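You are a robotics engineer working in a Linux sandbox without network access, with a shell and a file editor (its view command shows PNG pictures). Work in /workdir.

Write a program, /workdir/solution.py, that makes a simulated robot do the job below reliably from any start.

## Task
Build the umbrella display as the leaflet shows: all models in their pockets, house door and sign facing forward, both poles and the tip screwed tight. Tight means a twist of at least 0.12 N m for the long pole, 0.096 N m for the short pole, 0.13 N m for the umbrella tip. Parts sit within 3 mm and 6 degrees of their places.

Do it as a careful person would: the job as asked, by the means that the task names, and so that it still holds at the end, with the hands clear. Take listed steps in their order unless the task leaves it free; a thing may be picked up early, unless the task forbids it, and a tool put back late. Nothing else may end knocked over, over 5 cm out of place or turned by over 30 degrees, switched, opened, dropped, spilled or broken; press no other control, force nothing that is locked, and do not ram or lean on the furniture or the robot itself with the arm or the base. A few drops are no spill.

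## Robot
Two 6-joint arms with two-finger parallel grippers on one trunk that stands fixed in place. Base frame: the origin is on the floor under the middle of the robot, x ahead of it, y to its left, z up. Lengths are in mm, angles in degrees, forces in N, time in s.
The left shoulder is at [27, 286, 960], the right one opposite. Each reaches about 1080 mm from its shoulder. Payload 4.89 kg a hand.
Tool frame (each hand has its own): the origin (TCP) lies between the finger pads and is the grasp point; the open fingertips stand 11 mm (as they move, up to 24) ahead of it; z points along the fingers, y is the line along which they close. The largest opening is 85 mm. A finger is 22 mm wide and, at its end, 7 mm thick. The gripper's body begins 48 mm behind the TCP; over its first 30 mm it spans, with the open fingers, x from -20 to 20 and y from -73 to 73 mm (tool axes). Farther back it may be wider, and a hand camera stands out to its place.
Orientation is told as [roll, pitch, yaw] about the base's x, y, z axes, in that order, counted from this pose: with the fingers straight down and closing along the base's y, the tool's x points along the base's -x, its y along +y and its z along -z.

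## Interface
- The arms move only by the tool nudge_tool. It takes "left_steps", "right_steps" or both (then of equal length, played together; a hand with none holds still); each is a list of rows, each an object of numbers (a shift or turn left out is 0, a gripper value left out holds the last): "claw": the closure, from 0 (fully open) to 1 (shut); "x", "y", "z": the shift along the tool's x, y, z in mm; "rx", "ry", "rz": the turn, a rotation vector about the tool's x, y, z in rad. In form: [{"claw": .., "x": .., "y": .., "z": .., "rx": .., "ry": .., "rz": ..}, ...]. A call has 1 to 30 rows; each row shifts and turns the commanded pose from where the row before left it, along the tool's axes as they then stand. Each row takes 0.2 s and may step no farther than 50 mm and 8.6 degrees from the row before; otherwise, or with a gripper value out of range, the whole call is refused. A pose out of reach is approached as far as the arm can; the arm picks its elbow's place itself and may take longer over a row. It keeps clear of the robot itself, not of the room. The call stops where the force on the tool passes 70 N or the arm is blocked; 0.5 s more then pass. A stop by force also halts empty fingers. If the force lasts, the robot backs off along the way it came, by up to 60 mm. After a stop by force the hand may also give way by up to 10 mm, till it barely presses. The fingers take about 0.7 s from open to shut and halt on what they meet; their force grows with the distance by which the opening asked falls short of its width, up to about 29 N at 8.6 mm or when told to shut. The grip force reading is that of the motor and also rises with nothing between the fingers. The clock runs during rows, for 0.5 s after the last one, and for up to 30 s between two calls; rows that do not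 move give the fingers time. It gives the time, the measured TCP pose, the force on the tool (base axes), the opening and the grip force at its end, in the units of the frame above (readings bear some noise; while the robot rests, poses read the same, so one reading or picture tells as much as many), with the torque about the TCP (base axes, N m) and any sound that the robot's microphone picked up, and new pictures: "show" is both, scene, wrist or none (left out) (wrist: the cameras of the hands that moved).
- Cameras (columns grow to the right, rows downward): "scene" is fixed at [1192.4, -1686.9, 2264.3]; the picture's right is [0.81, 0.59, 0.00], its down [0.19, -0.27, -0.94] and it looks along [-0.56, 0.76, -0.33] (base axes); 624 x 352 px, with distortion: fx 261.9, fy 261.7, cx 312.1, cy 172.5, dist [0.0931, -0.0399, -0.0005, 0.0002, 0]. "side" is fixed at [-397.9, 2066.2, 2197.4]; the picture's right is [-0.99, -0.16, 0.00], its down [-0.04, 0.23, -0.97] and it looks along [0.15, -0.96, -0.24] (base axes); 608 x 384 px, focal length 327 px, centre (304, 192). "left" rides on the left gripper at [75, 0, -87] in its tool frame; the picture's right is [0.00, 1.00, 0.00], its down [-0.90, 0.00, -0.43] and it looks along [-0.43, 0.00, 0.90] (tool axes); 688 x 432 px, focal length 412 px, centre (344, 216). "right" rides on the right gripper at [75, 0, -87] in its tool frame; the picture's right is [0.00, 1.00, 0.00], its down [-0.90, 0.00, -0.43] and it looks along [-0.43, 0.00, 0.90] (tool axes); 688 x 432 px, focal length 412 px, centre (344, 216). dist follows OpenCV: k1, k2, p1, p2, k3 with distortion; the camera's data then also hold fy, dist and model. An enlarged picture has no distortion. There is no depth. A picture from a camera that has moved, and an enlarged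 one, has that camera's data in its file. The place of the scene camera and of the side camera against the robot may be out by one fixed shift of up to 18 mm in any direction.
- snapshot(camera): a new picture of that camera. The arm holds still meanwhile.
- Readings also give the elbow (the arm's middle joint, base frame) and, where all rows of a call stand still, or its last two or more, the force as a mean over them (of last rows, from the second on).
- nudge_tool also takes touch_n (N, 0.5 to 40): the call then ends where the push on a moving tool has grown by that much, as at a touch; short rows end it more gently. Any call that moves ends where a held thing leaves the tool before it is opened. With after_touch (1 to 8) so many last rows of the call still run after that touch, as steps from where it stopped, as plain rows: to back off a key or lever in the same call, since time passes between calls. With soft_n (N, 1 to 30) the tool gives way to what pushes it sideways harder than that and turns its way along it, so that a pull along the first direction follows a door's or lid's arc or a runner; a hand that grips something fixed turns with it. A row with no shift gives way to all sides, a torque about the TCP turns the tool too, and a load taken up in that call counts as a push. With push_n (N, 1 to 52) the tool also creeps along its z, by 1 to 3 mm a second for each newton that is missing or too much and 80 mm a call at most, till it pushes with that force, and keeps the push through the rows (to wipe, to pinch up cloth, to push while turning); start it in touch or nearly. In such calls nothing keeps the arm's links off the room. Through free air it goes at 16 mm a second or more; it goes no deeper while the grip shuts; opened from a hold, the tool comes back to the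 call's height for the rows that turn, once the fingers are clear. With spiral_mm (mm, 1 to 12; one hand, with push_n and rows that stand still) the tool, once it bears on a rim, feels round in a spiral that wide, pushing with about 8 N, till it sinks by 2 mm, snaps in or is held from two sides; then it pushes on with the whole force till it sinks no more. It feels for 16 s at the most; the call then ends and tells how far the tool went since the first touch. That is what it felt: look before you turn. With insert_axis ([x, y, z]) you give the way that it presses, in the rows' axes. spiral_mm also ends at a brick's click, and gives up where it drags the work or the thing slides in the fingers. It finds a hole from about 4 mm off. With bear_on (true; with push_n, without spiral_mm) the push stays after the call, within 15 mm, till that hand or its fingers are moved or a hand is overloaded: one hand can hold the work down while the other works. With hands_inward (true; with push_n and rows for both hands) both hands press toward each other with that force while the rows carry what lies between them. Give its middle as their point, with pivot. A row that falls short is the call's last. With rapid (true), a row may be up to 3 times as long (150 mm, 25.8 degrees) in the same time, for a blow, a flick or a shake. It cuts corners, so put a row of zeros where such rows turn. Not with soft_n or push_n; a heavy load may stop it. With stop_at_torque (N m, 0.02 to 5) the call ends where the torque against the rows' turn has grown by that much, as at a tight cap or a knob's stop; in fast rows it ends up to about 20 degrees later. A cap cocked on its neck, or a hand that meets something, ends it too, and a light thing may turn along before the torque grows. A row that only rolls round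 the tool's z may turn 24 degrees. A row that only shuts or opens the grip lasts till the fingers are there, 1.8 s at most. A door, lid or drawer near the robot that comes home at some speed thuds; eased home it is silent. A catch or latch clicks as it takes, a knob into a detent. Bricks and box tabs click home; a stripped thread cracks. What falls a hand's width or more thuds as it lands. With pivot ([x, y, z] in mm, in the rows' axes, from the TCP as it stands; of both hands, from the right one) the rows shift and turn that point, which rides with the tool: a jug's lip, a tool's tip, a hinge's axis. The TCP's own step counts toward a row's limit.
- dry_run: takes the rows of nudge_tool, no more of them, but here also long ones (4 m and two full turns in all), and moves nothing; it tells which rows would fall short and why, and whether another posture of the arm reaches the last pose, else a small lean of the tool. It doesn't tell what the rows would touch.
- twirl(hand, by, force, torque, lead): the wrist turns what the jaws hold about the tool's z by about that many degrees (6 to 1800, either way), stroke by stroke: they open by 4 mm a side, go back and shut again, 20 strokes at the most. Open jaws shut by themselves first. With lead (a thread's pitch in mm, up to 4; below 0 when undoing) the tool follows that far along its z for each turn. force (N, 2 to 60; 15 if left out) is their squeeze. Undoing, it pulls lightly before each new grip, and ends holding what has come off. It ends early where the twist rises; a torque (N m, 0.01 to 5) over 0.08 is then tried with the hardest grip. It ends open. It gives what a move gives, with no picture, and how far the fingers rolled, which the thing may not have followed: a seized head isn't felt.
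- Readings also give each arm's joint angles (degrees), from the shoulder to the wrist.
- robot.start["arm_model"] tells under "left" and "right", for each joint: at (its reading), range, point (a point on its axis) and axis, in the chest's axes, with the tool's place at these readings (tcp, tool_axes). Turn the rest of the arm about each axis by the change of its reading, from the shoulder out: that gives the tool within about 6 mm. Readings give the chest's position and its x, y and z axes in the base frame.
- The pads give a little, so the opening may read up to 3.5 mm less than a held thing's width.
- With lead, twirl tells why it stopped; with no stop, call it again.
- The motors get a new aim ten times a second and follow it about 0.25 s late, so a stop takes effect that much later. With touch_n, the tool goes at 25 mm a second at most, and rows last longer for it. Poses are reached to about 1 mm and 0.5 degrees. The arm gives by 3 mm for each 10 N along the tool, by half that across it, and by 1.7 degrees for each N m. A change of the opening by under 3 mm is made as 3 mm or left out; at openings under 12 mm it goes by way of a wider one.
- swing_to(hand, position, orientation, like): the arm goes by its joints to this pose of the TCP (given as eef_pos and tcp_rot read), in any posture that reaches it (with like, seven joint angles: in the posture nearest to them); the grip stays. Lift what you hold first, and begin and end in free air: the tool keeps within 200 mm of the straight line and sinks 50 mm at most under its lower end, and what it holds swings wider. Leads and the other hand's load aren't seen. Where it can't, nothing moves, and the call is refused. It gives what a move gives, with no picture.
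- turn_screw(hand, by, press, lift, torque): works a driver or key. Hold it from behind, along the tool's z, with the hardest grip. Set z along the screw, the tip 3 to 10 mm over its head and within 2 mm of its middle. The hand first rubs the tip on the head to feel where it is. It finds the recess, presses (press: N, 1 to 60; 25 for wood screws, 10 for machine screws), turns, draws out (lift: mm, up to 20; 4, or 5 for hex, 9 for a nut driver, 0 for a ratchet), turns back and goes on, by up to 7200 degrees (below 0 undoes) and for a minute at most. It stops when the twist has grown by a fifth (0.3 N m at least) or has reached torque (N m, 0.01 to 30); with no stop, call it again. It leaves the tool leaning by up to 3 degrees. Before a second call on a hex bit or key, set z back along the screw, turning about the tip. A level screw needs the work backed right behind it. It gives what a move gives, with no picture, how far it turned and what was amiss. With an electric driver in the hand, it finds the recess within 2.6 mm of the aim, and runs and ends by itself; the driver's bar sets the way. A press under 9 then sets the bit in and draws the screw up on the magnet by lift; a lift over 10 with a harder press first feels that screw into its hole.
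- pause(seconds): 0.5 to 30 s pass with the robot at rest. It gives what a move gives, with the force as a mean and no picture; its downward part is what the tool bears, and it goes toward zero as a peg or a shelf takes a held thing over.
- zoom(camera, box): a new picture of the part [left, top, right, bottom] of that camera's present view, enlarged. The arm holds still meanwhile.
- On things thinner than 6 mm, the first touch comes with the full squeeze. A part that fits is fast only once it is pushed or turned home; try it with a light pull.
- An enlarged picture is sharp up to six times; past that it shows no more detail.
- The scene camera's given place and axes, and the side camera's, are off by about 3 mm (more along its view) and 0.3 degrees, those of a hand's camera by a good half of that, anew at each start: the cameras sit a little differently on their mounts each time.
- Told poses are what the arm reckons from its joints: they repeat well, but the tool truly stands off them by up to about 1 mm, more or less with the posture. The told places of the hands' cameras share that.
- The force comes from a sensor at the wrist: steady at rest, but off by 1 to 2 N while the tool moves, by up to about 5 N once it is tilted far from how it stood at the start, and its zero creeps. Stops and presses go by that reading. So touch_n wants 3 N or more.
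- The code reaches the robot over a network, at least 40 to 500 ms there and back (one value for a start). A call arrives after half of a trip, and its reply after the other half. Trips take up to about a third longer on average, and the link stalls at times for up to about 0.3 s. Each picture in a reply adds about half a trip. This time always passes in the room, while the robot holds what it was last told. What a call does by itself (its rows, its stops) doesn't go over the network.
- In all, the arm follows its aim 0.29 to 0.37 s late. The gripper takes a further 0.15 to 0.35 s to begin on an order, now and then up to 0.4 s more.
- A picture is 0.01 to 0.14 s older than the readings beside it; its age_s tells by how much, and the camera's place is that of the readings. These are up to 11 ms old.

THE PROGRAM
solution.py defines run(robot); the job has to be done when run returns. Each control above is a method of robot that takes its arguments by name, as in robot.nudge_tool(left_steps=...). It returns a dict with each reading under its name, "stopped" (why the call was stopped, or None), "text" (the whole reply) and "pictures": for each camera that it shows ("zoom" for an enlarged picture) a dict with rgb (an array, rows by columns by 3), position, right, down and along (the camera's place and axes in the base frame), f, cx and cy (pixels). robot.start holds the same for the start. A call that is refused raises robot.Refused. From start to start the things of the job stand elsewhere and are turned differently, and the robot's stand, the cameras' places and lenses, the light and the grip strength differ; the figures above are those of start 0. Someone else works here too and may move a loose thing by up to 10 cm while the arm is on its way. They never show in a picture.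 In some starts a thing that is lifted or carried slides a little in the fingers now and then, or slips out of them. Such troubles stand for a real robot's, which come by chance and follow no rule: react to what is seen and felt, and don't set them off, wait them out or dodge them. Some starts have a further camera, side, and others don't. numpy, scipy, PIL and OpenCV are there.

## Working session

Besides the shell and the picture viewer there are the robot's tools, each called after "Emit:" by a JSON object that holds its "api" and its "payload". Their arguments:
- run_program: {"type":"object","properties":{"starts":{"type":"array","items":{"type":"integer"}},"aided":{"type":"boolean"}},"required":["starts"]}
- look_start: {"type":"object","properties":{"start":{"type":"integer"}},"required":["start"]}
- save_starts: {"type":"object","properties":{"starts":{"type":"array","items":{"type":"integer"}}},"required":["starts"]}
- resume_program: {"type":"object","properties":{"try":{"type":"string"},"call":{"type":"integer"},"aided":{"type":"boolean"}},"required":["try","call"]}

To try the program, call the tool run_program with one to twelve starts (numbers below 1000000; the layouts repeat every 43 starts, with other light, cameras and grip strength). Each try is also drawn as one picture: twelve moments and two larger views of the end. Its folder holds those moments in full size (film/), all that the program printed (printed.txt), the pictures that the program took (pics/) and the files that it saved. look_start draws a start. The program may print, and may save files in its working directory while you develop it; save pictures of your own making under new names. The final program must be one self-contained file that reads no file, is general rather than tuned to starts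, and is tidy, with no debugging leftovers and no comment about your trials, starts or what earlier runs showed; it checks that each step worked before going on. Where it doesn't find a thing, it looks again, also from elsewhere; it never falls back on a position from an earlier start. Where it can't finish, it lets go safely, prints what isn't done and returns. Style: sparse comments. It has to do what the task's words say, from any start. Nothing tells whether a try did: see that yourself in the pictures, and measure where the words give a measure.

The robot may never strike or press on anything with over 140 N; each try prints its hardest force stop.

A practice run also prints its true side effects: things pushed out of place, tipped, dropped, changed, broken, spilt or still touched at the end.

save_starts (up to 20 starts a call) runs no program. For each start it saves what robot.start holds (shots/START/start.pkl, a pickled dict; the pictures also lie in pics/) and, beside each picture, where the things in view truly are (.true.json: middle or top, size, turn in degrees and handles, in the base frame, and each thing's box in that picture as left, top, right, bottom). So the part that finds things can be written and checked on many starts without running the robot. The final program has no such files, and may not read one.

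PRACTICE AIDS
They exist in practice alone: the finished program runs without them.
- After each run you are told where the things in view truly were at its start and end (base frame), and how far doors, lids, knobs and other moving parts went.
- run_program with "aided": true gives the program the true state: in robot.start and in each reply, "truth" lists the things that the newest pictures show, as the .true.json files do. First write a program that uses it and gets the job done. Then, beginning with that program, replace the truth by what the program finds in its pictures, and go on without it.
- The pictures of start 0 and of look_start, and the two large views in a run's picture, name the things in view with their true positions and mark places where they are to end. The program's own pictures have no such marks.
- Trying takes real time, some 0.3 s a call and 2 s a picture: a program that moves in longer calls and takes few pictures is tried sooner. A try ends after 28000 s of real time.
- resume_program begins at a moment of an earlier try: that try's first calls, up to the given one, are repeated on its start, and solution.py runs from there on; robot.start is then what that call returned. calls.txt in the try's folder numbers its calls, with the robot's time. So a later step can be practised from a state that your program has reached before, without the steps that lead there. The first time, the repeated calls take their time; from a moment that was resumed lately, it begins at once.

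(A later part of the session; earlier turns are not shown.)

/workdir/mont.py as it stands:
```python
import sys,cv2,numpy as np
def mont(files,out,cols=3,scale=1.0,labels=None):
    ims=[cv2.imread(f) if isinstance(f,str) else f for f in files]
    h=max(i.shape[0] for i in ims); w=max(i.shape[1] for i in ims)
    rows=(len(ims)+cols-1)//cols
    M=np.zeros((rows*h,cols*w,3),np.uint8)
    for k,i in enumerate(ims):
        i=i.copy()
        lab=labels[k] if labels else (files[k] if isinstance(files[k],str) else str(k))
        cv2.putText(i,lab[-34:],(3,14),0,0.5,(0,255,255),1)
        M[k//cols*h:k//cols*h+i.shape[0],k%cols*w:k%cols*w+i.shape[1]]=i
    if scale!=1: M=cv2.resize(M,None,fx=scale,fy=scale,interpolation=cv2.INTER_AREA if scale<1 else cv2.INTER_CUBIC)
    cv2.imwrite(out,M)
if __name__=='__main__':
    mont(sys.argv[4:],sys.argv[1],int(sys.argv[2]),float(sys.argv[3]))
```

View /tmp/m.png

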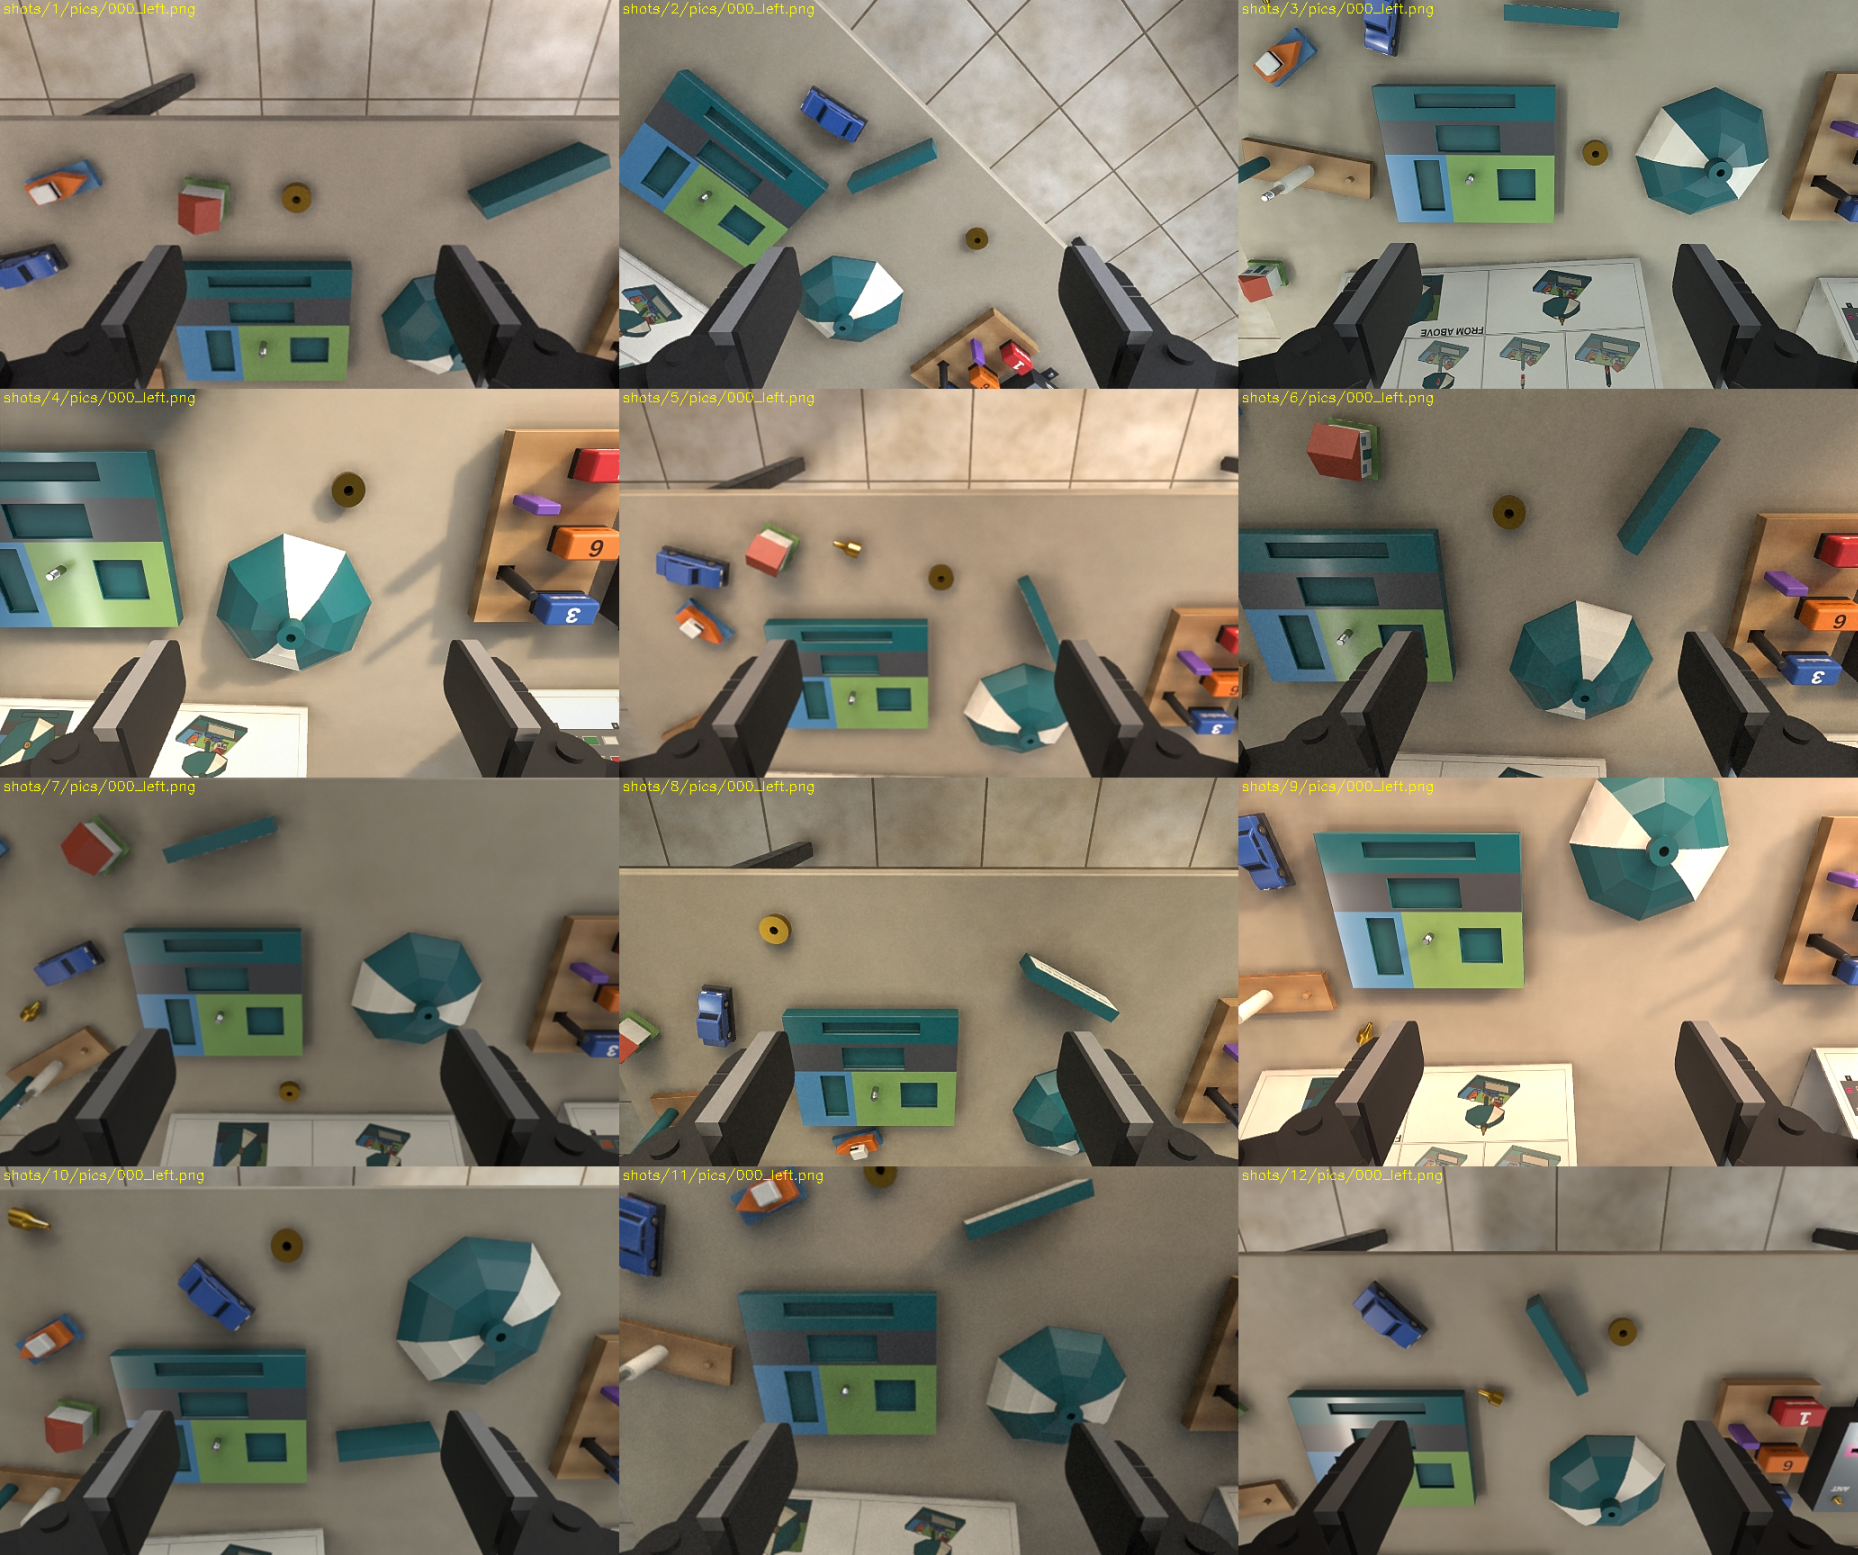

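```bash
cd /workdir; mkdir -p dev; cat > dev/core.py <<'E'
import math
import numpy as np
import cv2
from scipy.spatial.transform import Rotation as Rot

R0 = np.diag([-1.0, 1.0, -1.0])
def rpy(r, p, y):
    return Rot.from_euler('xyz', [r, p, y], degrees=True).as_matrix() @ R0

class Arm:
    def __init__(s, robot, hand):
        s.robot, s.hand = robot, hand
        s.take(robot.start); s.p, s.R = s.mp.copy(), s.mR.copy()
    def take(s, r):
        s.r = r
        s.mp = np.array(r[s.hand + '_eef_pos'], float)
        s.mR = rpy(*r[s.hand + '_tcp_rot'])
        return r
    def rows(s, p, R, step=45, ang=8.0, p0=None, R0_=None):
        p0 = s.mp if p0 is None else p0
        Ra = s.mR if R0_ is None else R0_
        rv = Rot.from_matrix(Ra.T @ R).as_rotvec()
        n = max(1, math.ceil(max(np.linalg.norm(p - p0) / step, np.degrees(np.linalg.norm(rv)) / ang)))
        out = []
        for i in range(n):
            d = Ra.T @ ((p - p0) / n)
            out.append(dict(x=d[0], y=d[1], z=d[2], rx=rv[0] / n, ry=rv[1] / n, rz=rv[2] / n))
            Ra = Ra @ Rot.from_rotvec(rv / n).as_matrix()
        return [{k: float(v) for k, v in r.items()} for r in out]
    def nudge(s, rows, **kw):
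        return s.take(s.robot.nudge_tool(**{s.hand + '_steps': rows}, **kw))
    def go(s, p, R=None, step=45, ang=8.0, claw=None, **kw):
        p = np.array(p, float); R = s.mR if R is None else R
        rows = s.rows(p, R, step, ang)
        if claw is not None: rows[0]['claw'] = claw
        while rows:
            r = s.nudge(rows[:30], **kw); rows = rows[30:]
            if r['stopped']: print('STOP', r['stopped']); break
        return r
    def claw(s, c):
        return s.nudge([dict(claw=c)])
def proj(pic, P):
    d = np.asarray(P, float) - pic['position']
    z = d @ pic['along']
    return np.stack([pic['cx'] + pic['f'] * (d @ pic['right']) / z, pic['cy'] + pic['f'] * (d @ pic['down']) / z], -1)
def zoom_at(arm, P, size):
    pic = arm.robot.snapshot(camera=arm.hand)['pictures'][arm.hand]
    u, v = proj(pic, P)
    h = size * pic['f'] / ((np.asarray(P) - pic['position']) @ pic['along']) / 2
    box = [int(max(0, u - h * 1.59)), int(max(0, v - h)), int(min(688, u + h * 1.59)), int(min(432, v + h))]
    return arm.robot.zoom(camera=arm.hand, box=box)
def aim(arm, P, dist, az, el):
    """camera looks at P along azimuth az, el below the horizon"""
    R = rpy(0, -(90 - el - 25.5), az)
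    along = R @ np.array([-0.4305, 0, 0.9026])
    P = np.array(P, float)
    cam = P - along * dist
    return cam - R @ np.array([75, 0, -87.0]), R
E
cat > dev/p1.py <<'E'
def run(robot):
    L, Rr = Arm(robot, 'left'), Arm(robot, 'right')
    T = {t['name']: t for t in robot.start['truth']}
    print(robot.start['truth'])
    r = L.go([640, 130, 1040], rpy(0, -40, 0), show='wrist')
    print(r['text']); print(r.keys())
    for box in ([130, 20, 560, 290], [150, 20, 350, 146], [250, 20, 450, 146], [350, 20, 550, 146],[150, 120, 350, 246], [250, 120, 450, 246], [350, 120, 550, 246]):
        z = robot.zoom(camera='left', box=box)
    print(z['text']); print({k: v for k, v in z['pictures']['zoom'].items() if k != 'rgb'}, z['pictures']['zoom']['rgb'].shape)
E
cat dev/core.py dev/p1.py > solution.py
```

```text
(no output)
```

Emit:
{"api": "run_program", "payload": {"starts": [0], "aided": true}}

```text
start 0: the program ran to its end; ended at 2 s after 8 calls; force stops 0; side effects: none; picture: runs/004_start0/film.png
truly, at the start (base frame, mm): display house middle [889.0, -81.0, 763.0], turned -31.0 degrees; display boat middle [614.0, -132.0, 755.0], turned -130.0 degrees; display car middle [618.0, 133.0, 755.0], turned 160.0 degrees; display sign middle [587.0, 315.0, 760.0], turned -137.0 degrees; foot ring middle [638.0, -65.0, 745.0], turned -6.0 degrees; umbrella canopy middle [798.0, 382.0, 768.0], turned -161.0 degrees; long pole middle [763.0, -153.0, 789.0], turned -106.0 degrees; short pole middle [777.0, -103.0, 788.0], turned -106.0 degrees; umbrella tip middle [787.0, -215.0, 755.0], turned 27.0 degrees; display base middle [770.0, 105.0, 759.0], turned -90.0 degrees; pole board middle [777.0, -103.0, 753.0], turned -106.0 degrees
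truly, at the end (base frame, mm): display house middle [889.0, -81.0, 763.0], turned -31.0 degrees; display boat middle [614.0, -132.0, 755.0], turned -130.0 degrees; display car middle [618.0, 133.0, 755.0], turned 160.0 degrees; display sign middle [587.0, 315.0, 760.0], turned -137.0 degrees; umbrella canopy middle [798.0, 382.0, 768.0], turned -161.0 degrees; long pole middle [763.0, -153.0, 789.0], turned -106.0 degrees; short pole middle [777.0, -103.0, 788.0], turned -106.0 degrees; umbrella tip middle [787.0, -215.0, 755.0], turned 27.0 degrees; display base middle [770.0, 105.0, 759.0], turned -90.0 degrees; pole board middle [777.0, -103.0, 753.0], turned -106.0 degrees
80.0]}, {'name': 'foot ring', 'centre': [638.0, -65.0, 745.0], 'size': [30.0, 30.0, 10.0], 'yaw': -6.0, 'tilt': 0, 'foot_top_z': [740.0, 750.0]}, {'name': 'umbrella canopy', 'centre': [798.0, 382.0, 768.0], 'size': [164.0, 164.0, 57.0], 'yaw': -161.0, 'tilt': 0, 'foot_top_z': [740.0, 797.0]}, {'name': 'long pole', 'centre': [763.0, -153.0, 789.0], 'size': [16.0, 16.0, 79.0], 'yaw': -106.0, 'tilt': 0, 'foot_top_z': [750.0, 829.0]}, {'name': 'short pole', 'centre': [777.0, -103.0, 788.0], 'size': [16.0, 16.0, 77.0], 'yaw': -106.0, 'tilt': 0, 'foot_top_z': [750.0, 827.0]}, {'name': 'umbrella tip', 'centre': [787.0, -215.0, 755.0], 'size': [18.0, 18.0, 30.0], 'yaw': 27.0, 'tilt': 0, 'foot_top_z': [740.0, 770.0]}, {'name': 'display base', 'centre': [770.0, 105.0, 759.0], 'size': [200.0, 170.0, 39.0], 'yaw': -90.0, 'tilt': 0, 'foot_top_z': [740.0, 779.0]}, {'name': 'pole board', 'centre': [777.0, -103.0, 753.0], 'size': [150.0, 50.0, 26.0], 'yaw': -106.0, 'tilt': 0, 'foot_top_z': [740.0, 766.0]}]
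clock: 1.7
left_eef_pos: [639.8, 130.5, 1040.5]
left_tcp_rot: [-0.1, -40.0, 0.0]
left_wrist_force: [-0.1, 0.7, -0.5]
left_wrist_torque: [-0.08, -0.08, -0.08]
left_grip_width: 85.1
left_grip_force: 0.1
left_joint angles: [19.1, 11.9, 0.0, 110.9, 161.2, 102.0, 14.9]
left_elbow: [141.0, 384.7, 1375.9]
right_eef_pos: [680.4, -421.9, 1039.8]
right_tcp_rot: [-0.1, 0.0, 0.0]
right_wrist_force: [0.0, 0.0, -0.3]
right_wrist_torque: [-0.01, 0.01, 0.0]
right_grip_width: 85.1
right_grip_force: 0.0
right_joint angles: [-12.6, 16.9, 0.0, 85.6, 102.5, 90.1, -12.6]
right_elbow: [182.1, -439.9, 1367.0]
left joints allow a turn about the tool's z of: [190.0, -160.0]
chest position: [0.0, -0.1, 960.1]
chest axes: [[1.0, 0.0, 0.0], [0.0, 1.0, 0.0], [0.0, 0.0, 1.0]]
dict_keys(['stopped', 'text', 'clock', 'left_eef_pos', 'left_tcp_rot', 'left_wrist_force', 'left_wrist_torque', 'left_grip_width', 'left_grip_force', 'left_joint angles', 'left_elbow', 'right_eef_pos', 'right_tcp_rot', 'right_wrist_force', 'right_wrist_torque', 'right_grip_width', 'right_grip_force', 'right_joint angles', 'right_elbow', "left joints allow a turn about the tool's z of", 'chest position', 'chest axes', 'truth', 'pictures'])
3.43 times; it has an f, cx and cy of its own
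{'position': array([ 526. ,  130.6, 1059.2]), 'right': array([ 1.2e-03,  1.0e+00, -5.0e-04]), 'down': array([0.4138, 0.    , 0.9104]), 'along': array([ 0.9104, -0.0013, -0.4138]), 'f': 1414.0, 'cx': -19.4, 'cy': 329.1, 'age_s': 0.034} (432, 688, 3)
```

```bash
cd /workdir; ls runs/004_start0 runs/004_start0/pics; cat runs/004_start0/calls.txt | cut -c1-200; python3 - <<'E'
import cv2,glob
from mont import mont
fs=sorted(glob.glob('runs/004_start0/pics/*.png'))
fs=[f for f in fs if '000_' not in f]
mont([cv2.imread(f)[::-1,::-1] for f in fs],'/tmp/m.png',3,1.0)
E
```

```text
runs/004_start0:
calls.txt
film
film.png
pics
printed.txt
solution.py

runs/004_start0/pics:
000_left.json
000_left.png
000_right.json
000_right.png
000_scene.json
000_scene.png
000_side.json
000_side.png
001_left.json
001_left.png
002_zoom.json
002_zoom.png
003_zoom.json
003_zoom.png
004_zoom.json
004_zoom.png
005_zoom.json
005_zoom.png
006_zoom.json
006_zoom.png
007_zoom.json
007_zoom.png
008_zoom.json
008_zoom.png
1 1.7 s nudge_tool
2 1.8 s zoom
3 1.8 s zoom
4 1.9 s zoom
5 2.0 s zoom
6 2.1 s zoom
7 2.1 s zoom
8 2.2 s zoom
```

View /tmp/m.png

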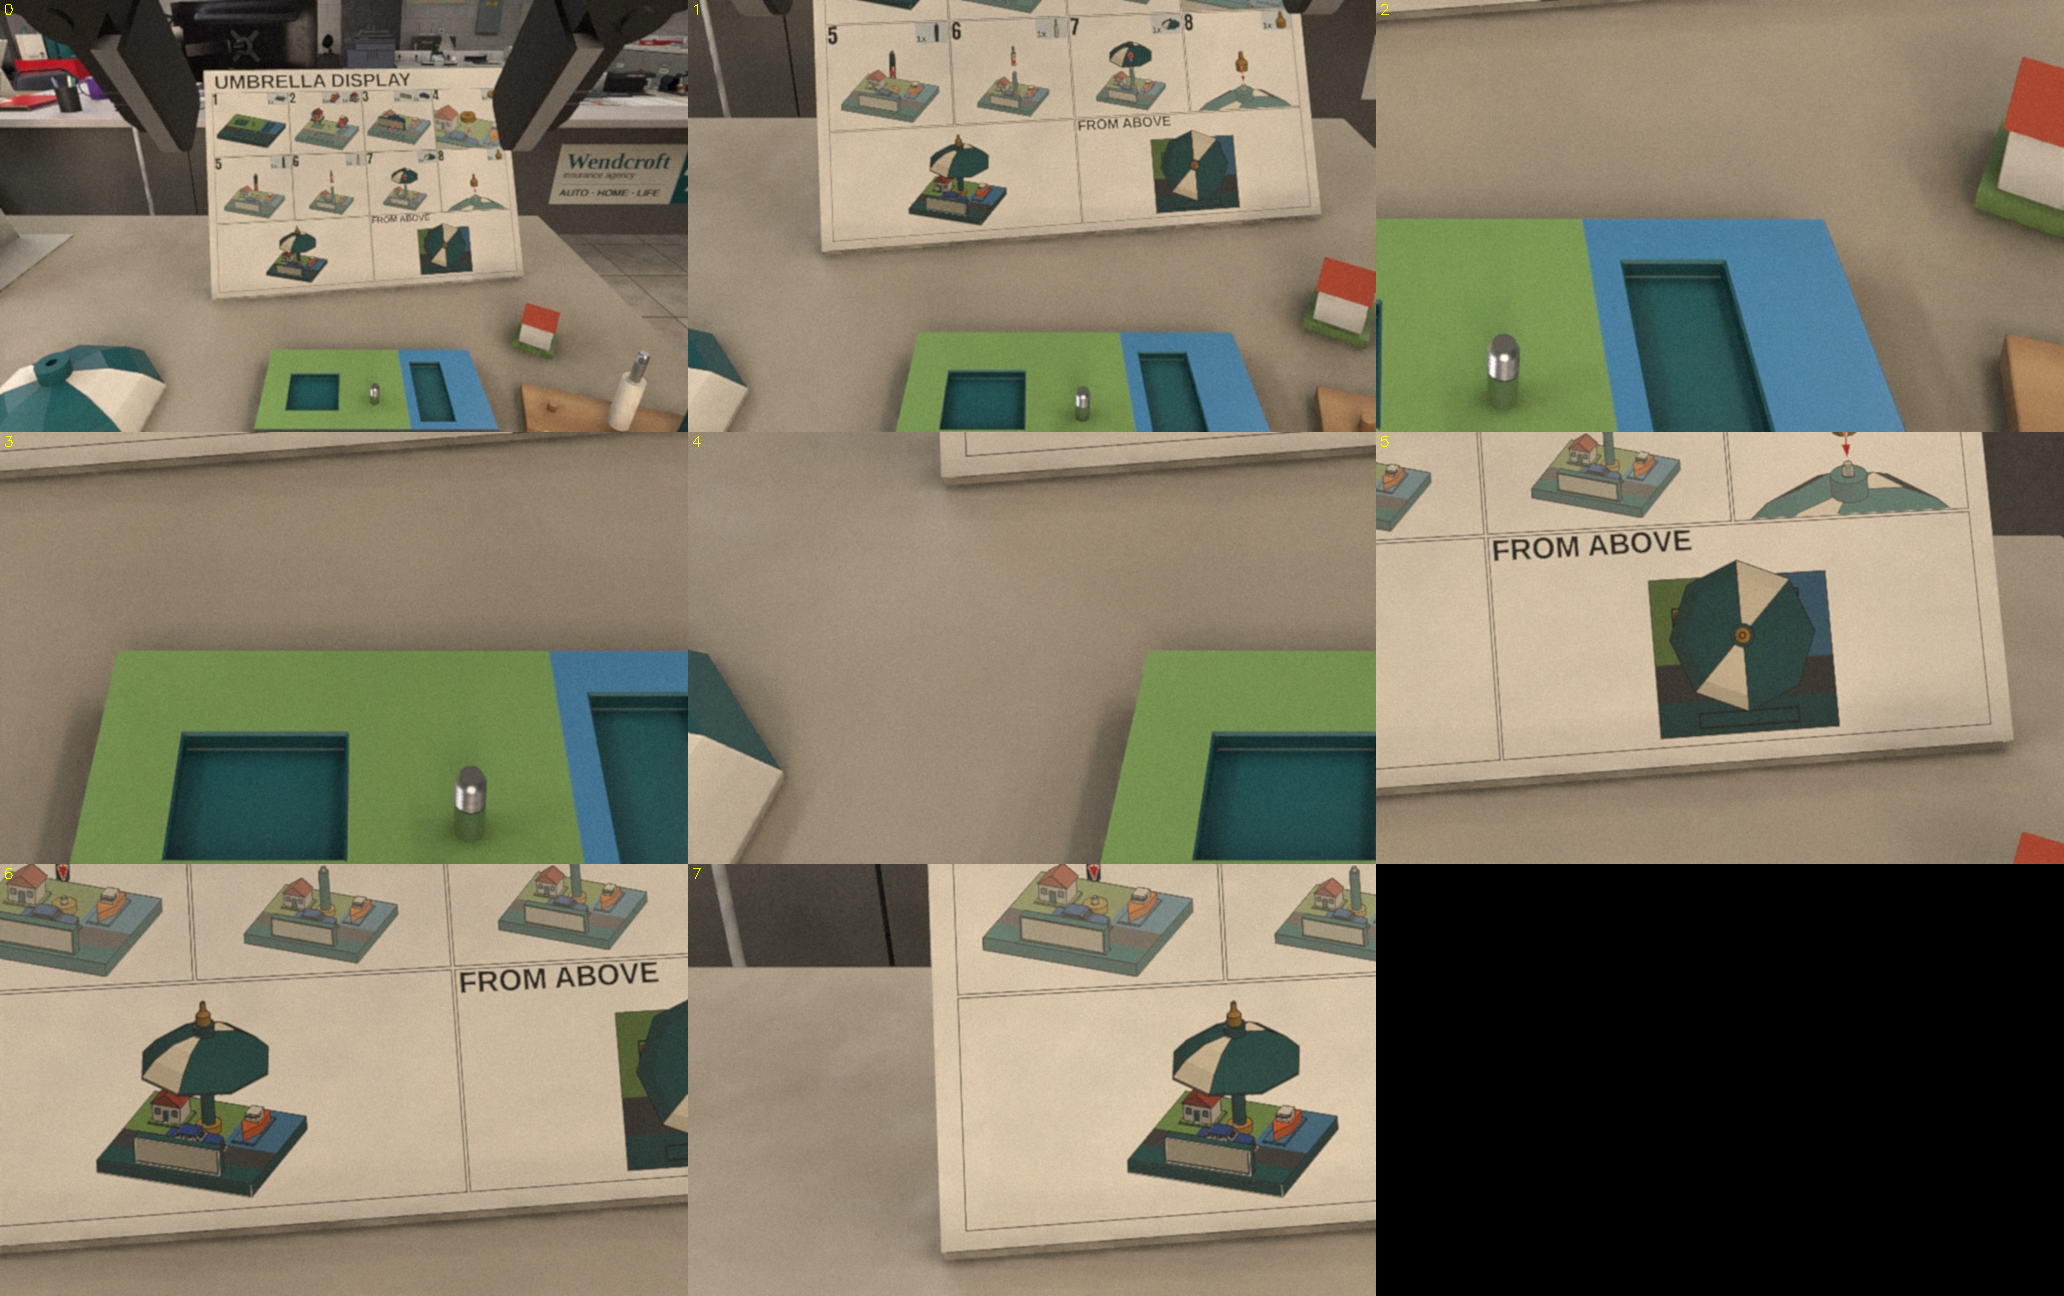

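```bash
cd /workdir; cat > dev/p1.py <<'E'
def run(robot):
    L, Rr = Arm(robot, 'left'), Arm(robot, 'right')
    T = {t['name']: t for t in robot.start['truth']}
    r = L.go([700, 130, 1020], rpy(0, -55, 0), show='wrist')
    pic = r['pictures']['left']
    p0 = dict(position=np.array([526., 130.6, 1059.2]), right=np.array([0,1.,0]), down=np.array([0.4138, 0., 0.9104]), along=np.array([0.9104, 0, -0.4138]))
    for (u, v) in [(250,122),(326,120),(398,118),(470,116),(252,188),(330,186),(403,184),(476,182),(295,252),(445,248)]:
        d = p0['along'] + (688-u-344)/412.4*p0['right'] + (432-v-216)/412.4*p0['down']
        n = np.array([-0.82,0,0.57]); P = p0['position'] + d * ((np.array([1040,130,873])-p0['position'])@n)/(d@n)
        a, b = proj(pic, P)
        robot.zoom(camera='left', box=[int(a-65), int(b-41), int(a+65), int(b+41)])
    L.go([640, 200, 1000], rpy(0, 0, 0))
    def look(A, name, az, el, dist=230, size=70, dz=0):
        P = np.array(T[name]['centre']) + [0,0,dz]
        p, R = aim(A, P, dist, az, el)
        print(name, p)
        A.go(p, R); zoom_at(A, P, size)
    look(L, 'display car', 0, 40); look(L, 'display car', 60, 30); look(L, 'display car', -20, 90)
    look(L, 'display sign', -40, 35, size=90); look(L, 'display sign', 100, 35, size=90); look(L, 'display sign', 40, 90, size=100)
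    look(L, 'umbrella canopy', 0, 25, dist=300, size=110); look(L, 'umbrella canopy', 0, 90, dist=280, size=180)
    look(L, 'display base', 0, 90, dist=300, size=190); look(L, 'display base', 0, 25, dist=300, size=40, dz=10)
    L.go([600, 400, 1050], rpy(0, 0, 0))
    look(Rr, 'display boat', 0, 35); look(Rr, 'display boat', 60, 30); look(Rr, 'display boat', 50, 90)
    look(Rr, 'foot ring', 0, 35, size=45); look(Rr, 'foot ring', 0, 90, size=45)
    look(Rr, 'short pole', 0, 25, dist=280, size=110);  look(Rr, 'pole board', 0, 90, dist=280, size=110)
    look(Rr, 'umbrella tip', 0, 25, dist=260, size=45); look(Rr, 'umbrella tip', 0, 90, dist=260, size=45)
    look(Rr, 'display house', 0, 90, dist=270, size=80); look(Rr, 'display house', 60, 35, dist=300, size=80)
E
cat dev/core.py dev/p1.py > solution.py
```

```text
(no output)
```

Emit:
{"api": "run_program", "payload": {"starts": [0], "aided": true}}

```text
start 0: the program ran to its end; ended at 64 s after 76 calls; force stops 0; side effects: none; picture: runs/005_start0/film.png
truly, at the start (base frame, mm): display house middle [889.0, -81.0, 763.0], turned -31.0 degrees; display boat middle [614.0, -132.0, 755.0], turned -130.0 degrees; display car middle [618.0, 133.0, 755.0], turned 160.0 degrees; display sign middle [587.0, 315.0, 760.0], turned -137.0 degrees; foot ring middle [638.0, -65.0, 745.0], turned -6.0 degrees; umbrella canopy middle [798.0, 382.0, 768.0], turned -161.0 degrees; long pole middle [763.0, -153.0, 789.0], turned -106.0 degrees; short pole middle [777.0, -103.0, 788.0], turned -106.0 degrees; umbrella tip middle [787.0, -215.0, 755.0], turned 27.0 degrees; display base middle [770.0, 105.0, 759.0], turned -90.0 degrees; pole board middle [777.0, -103.0, 753.0], turned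 -106.0 degrees
truly, at the end (base frame, mm): display house middle [889.0, -81.0, 763.0], turned -31.0 degrees; display boat middle [614.0, -132.0, 755.0], turned -130.0 degrees; display car middle [618.0, 133.0, 755.0], turned 160.0 degrees; display sign middle [587.0, 315.0, 760.0], turned -137.0 degrees; foot ring middle [638.0, -65.0, 745.0], turned -6.0 degrees; umbrella canopy middle [798.0, 382.0, 768.0], turned -161.0 degrees; long pole middle [763.0, -153.0, 789.0], turned -106.0 degrees; short pole middle [777.0, -103.0, 788.0], turned -106.0 degrees; pole board middle [777.0, -103.0, 753.0], turned -106.0 degrees; memory stick middle [725.0, 525.0, 773.0], turned -90.0 degrees; display base middle [770.0, 105.0, 759.0], turned -90.0 degrees; driving monitor middle [695.0, 580.0, 768.0], turned -90.0 degrees; driving monitor middle [760.0, 580.0, 768.0], turned -90.0 degrees; plug-in holder middle [760.0, 558.0, 750.0], turned -90.0 degrees; driving monitor middle [825.0, 580.0, 768.0], turned -90.0 degrees; leaflet middle [1084.0, 103.0, 873.0], turned -83.0 degrees
display car [546.1361044  133.         854.78065112]
display car [573.95057511  56.70415805 840.78572432]
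display car [646.41930402 122.65621926 874.18870411]
display sign [525.49667518 366.60741717 853.13760442]
display sign [600.94167189 235.9328497  853.13760442]
display sign [610.16762891 334.43994887 879.18870411]
umbrella canopy [639.31807349 382.         875.36553031]
umbrella canopy [828.2440092  382.         937.18912935]
display base [800.24433622 105.         948.18929945]
display base [611.31807349 105.         876.36553031]
display boat [ 533.71311146 -132.          848.13760442]
display boat [ 569.95057511 -208.29584195  840.78572432]
display boat [ 633.43994887 -108.83237109  874.18870411]
foot ring [557.71311146 -65.         838.13760442]
foot ring [668.24319165 -65.         864.18870411]
short pole [ 636.44424518 -103.          886.9127968 ]
pole board [ 807.2440092  -103.          922.18912935]
umbrella tip [ 664.57041688 -215.          845.4600633 ]
umbrella tip [ 817.24368218 -215.          904.18895926]
display house [919.24384569 -81.         922.18904431]
display house [ 820.18631859 -200.18879245  896.28923402]
```

```bash
cd /workdir; python3 - <<'E'
import cv2,glob
from mont import mont
fs=sorted(glob.glob('runs/005_start0/pics/*zoom.png'))
print(len(fs))
mont([cv2.imread(f)[::-1,::-1] for f in fs[1:10]],'/tmp/m.png',3,0.9)
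mont([cv2.imread(f)[::-1,::-1] for f in fs[10:22]],'/tmp/m2.png',3,0.85)
mont([cv2.imread(f)[::-1,::-1] for f in fs[22:]],'/tmp/m3.png',3,0.85)
E
```

```text
31
```

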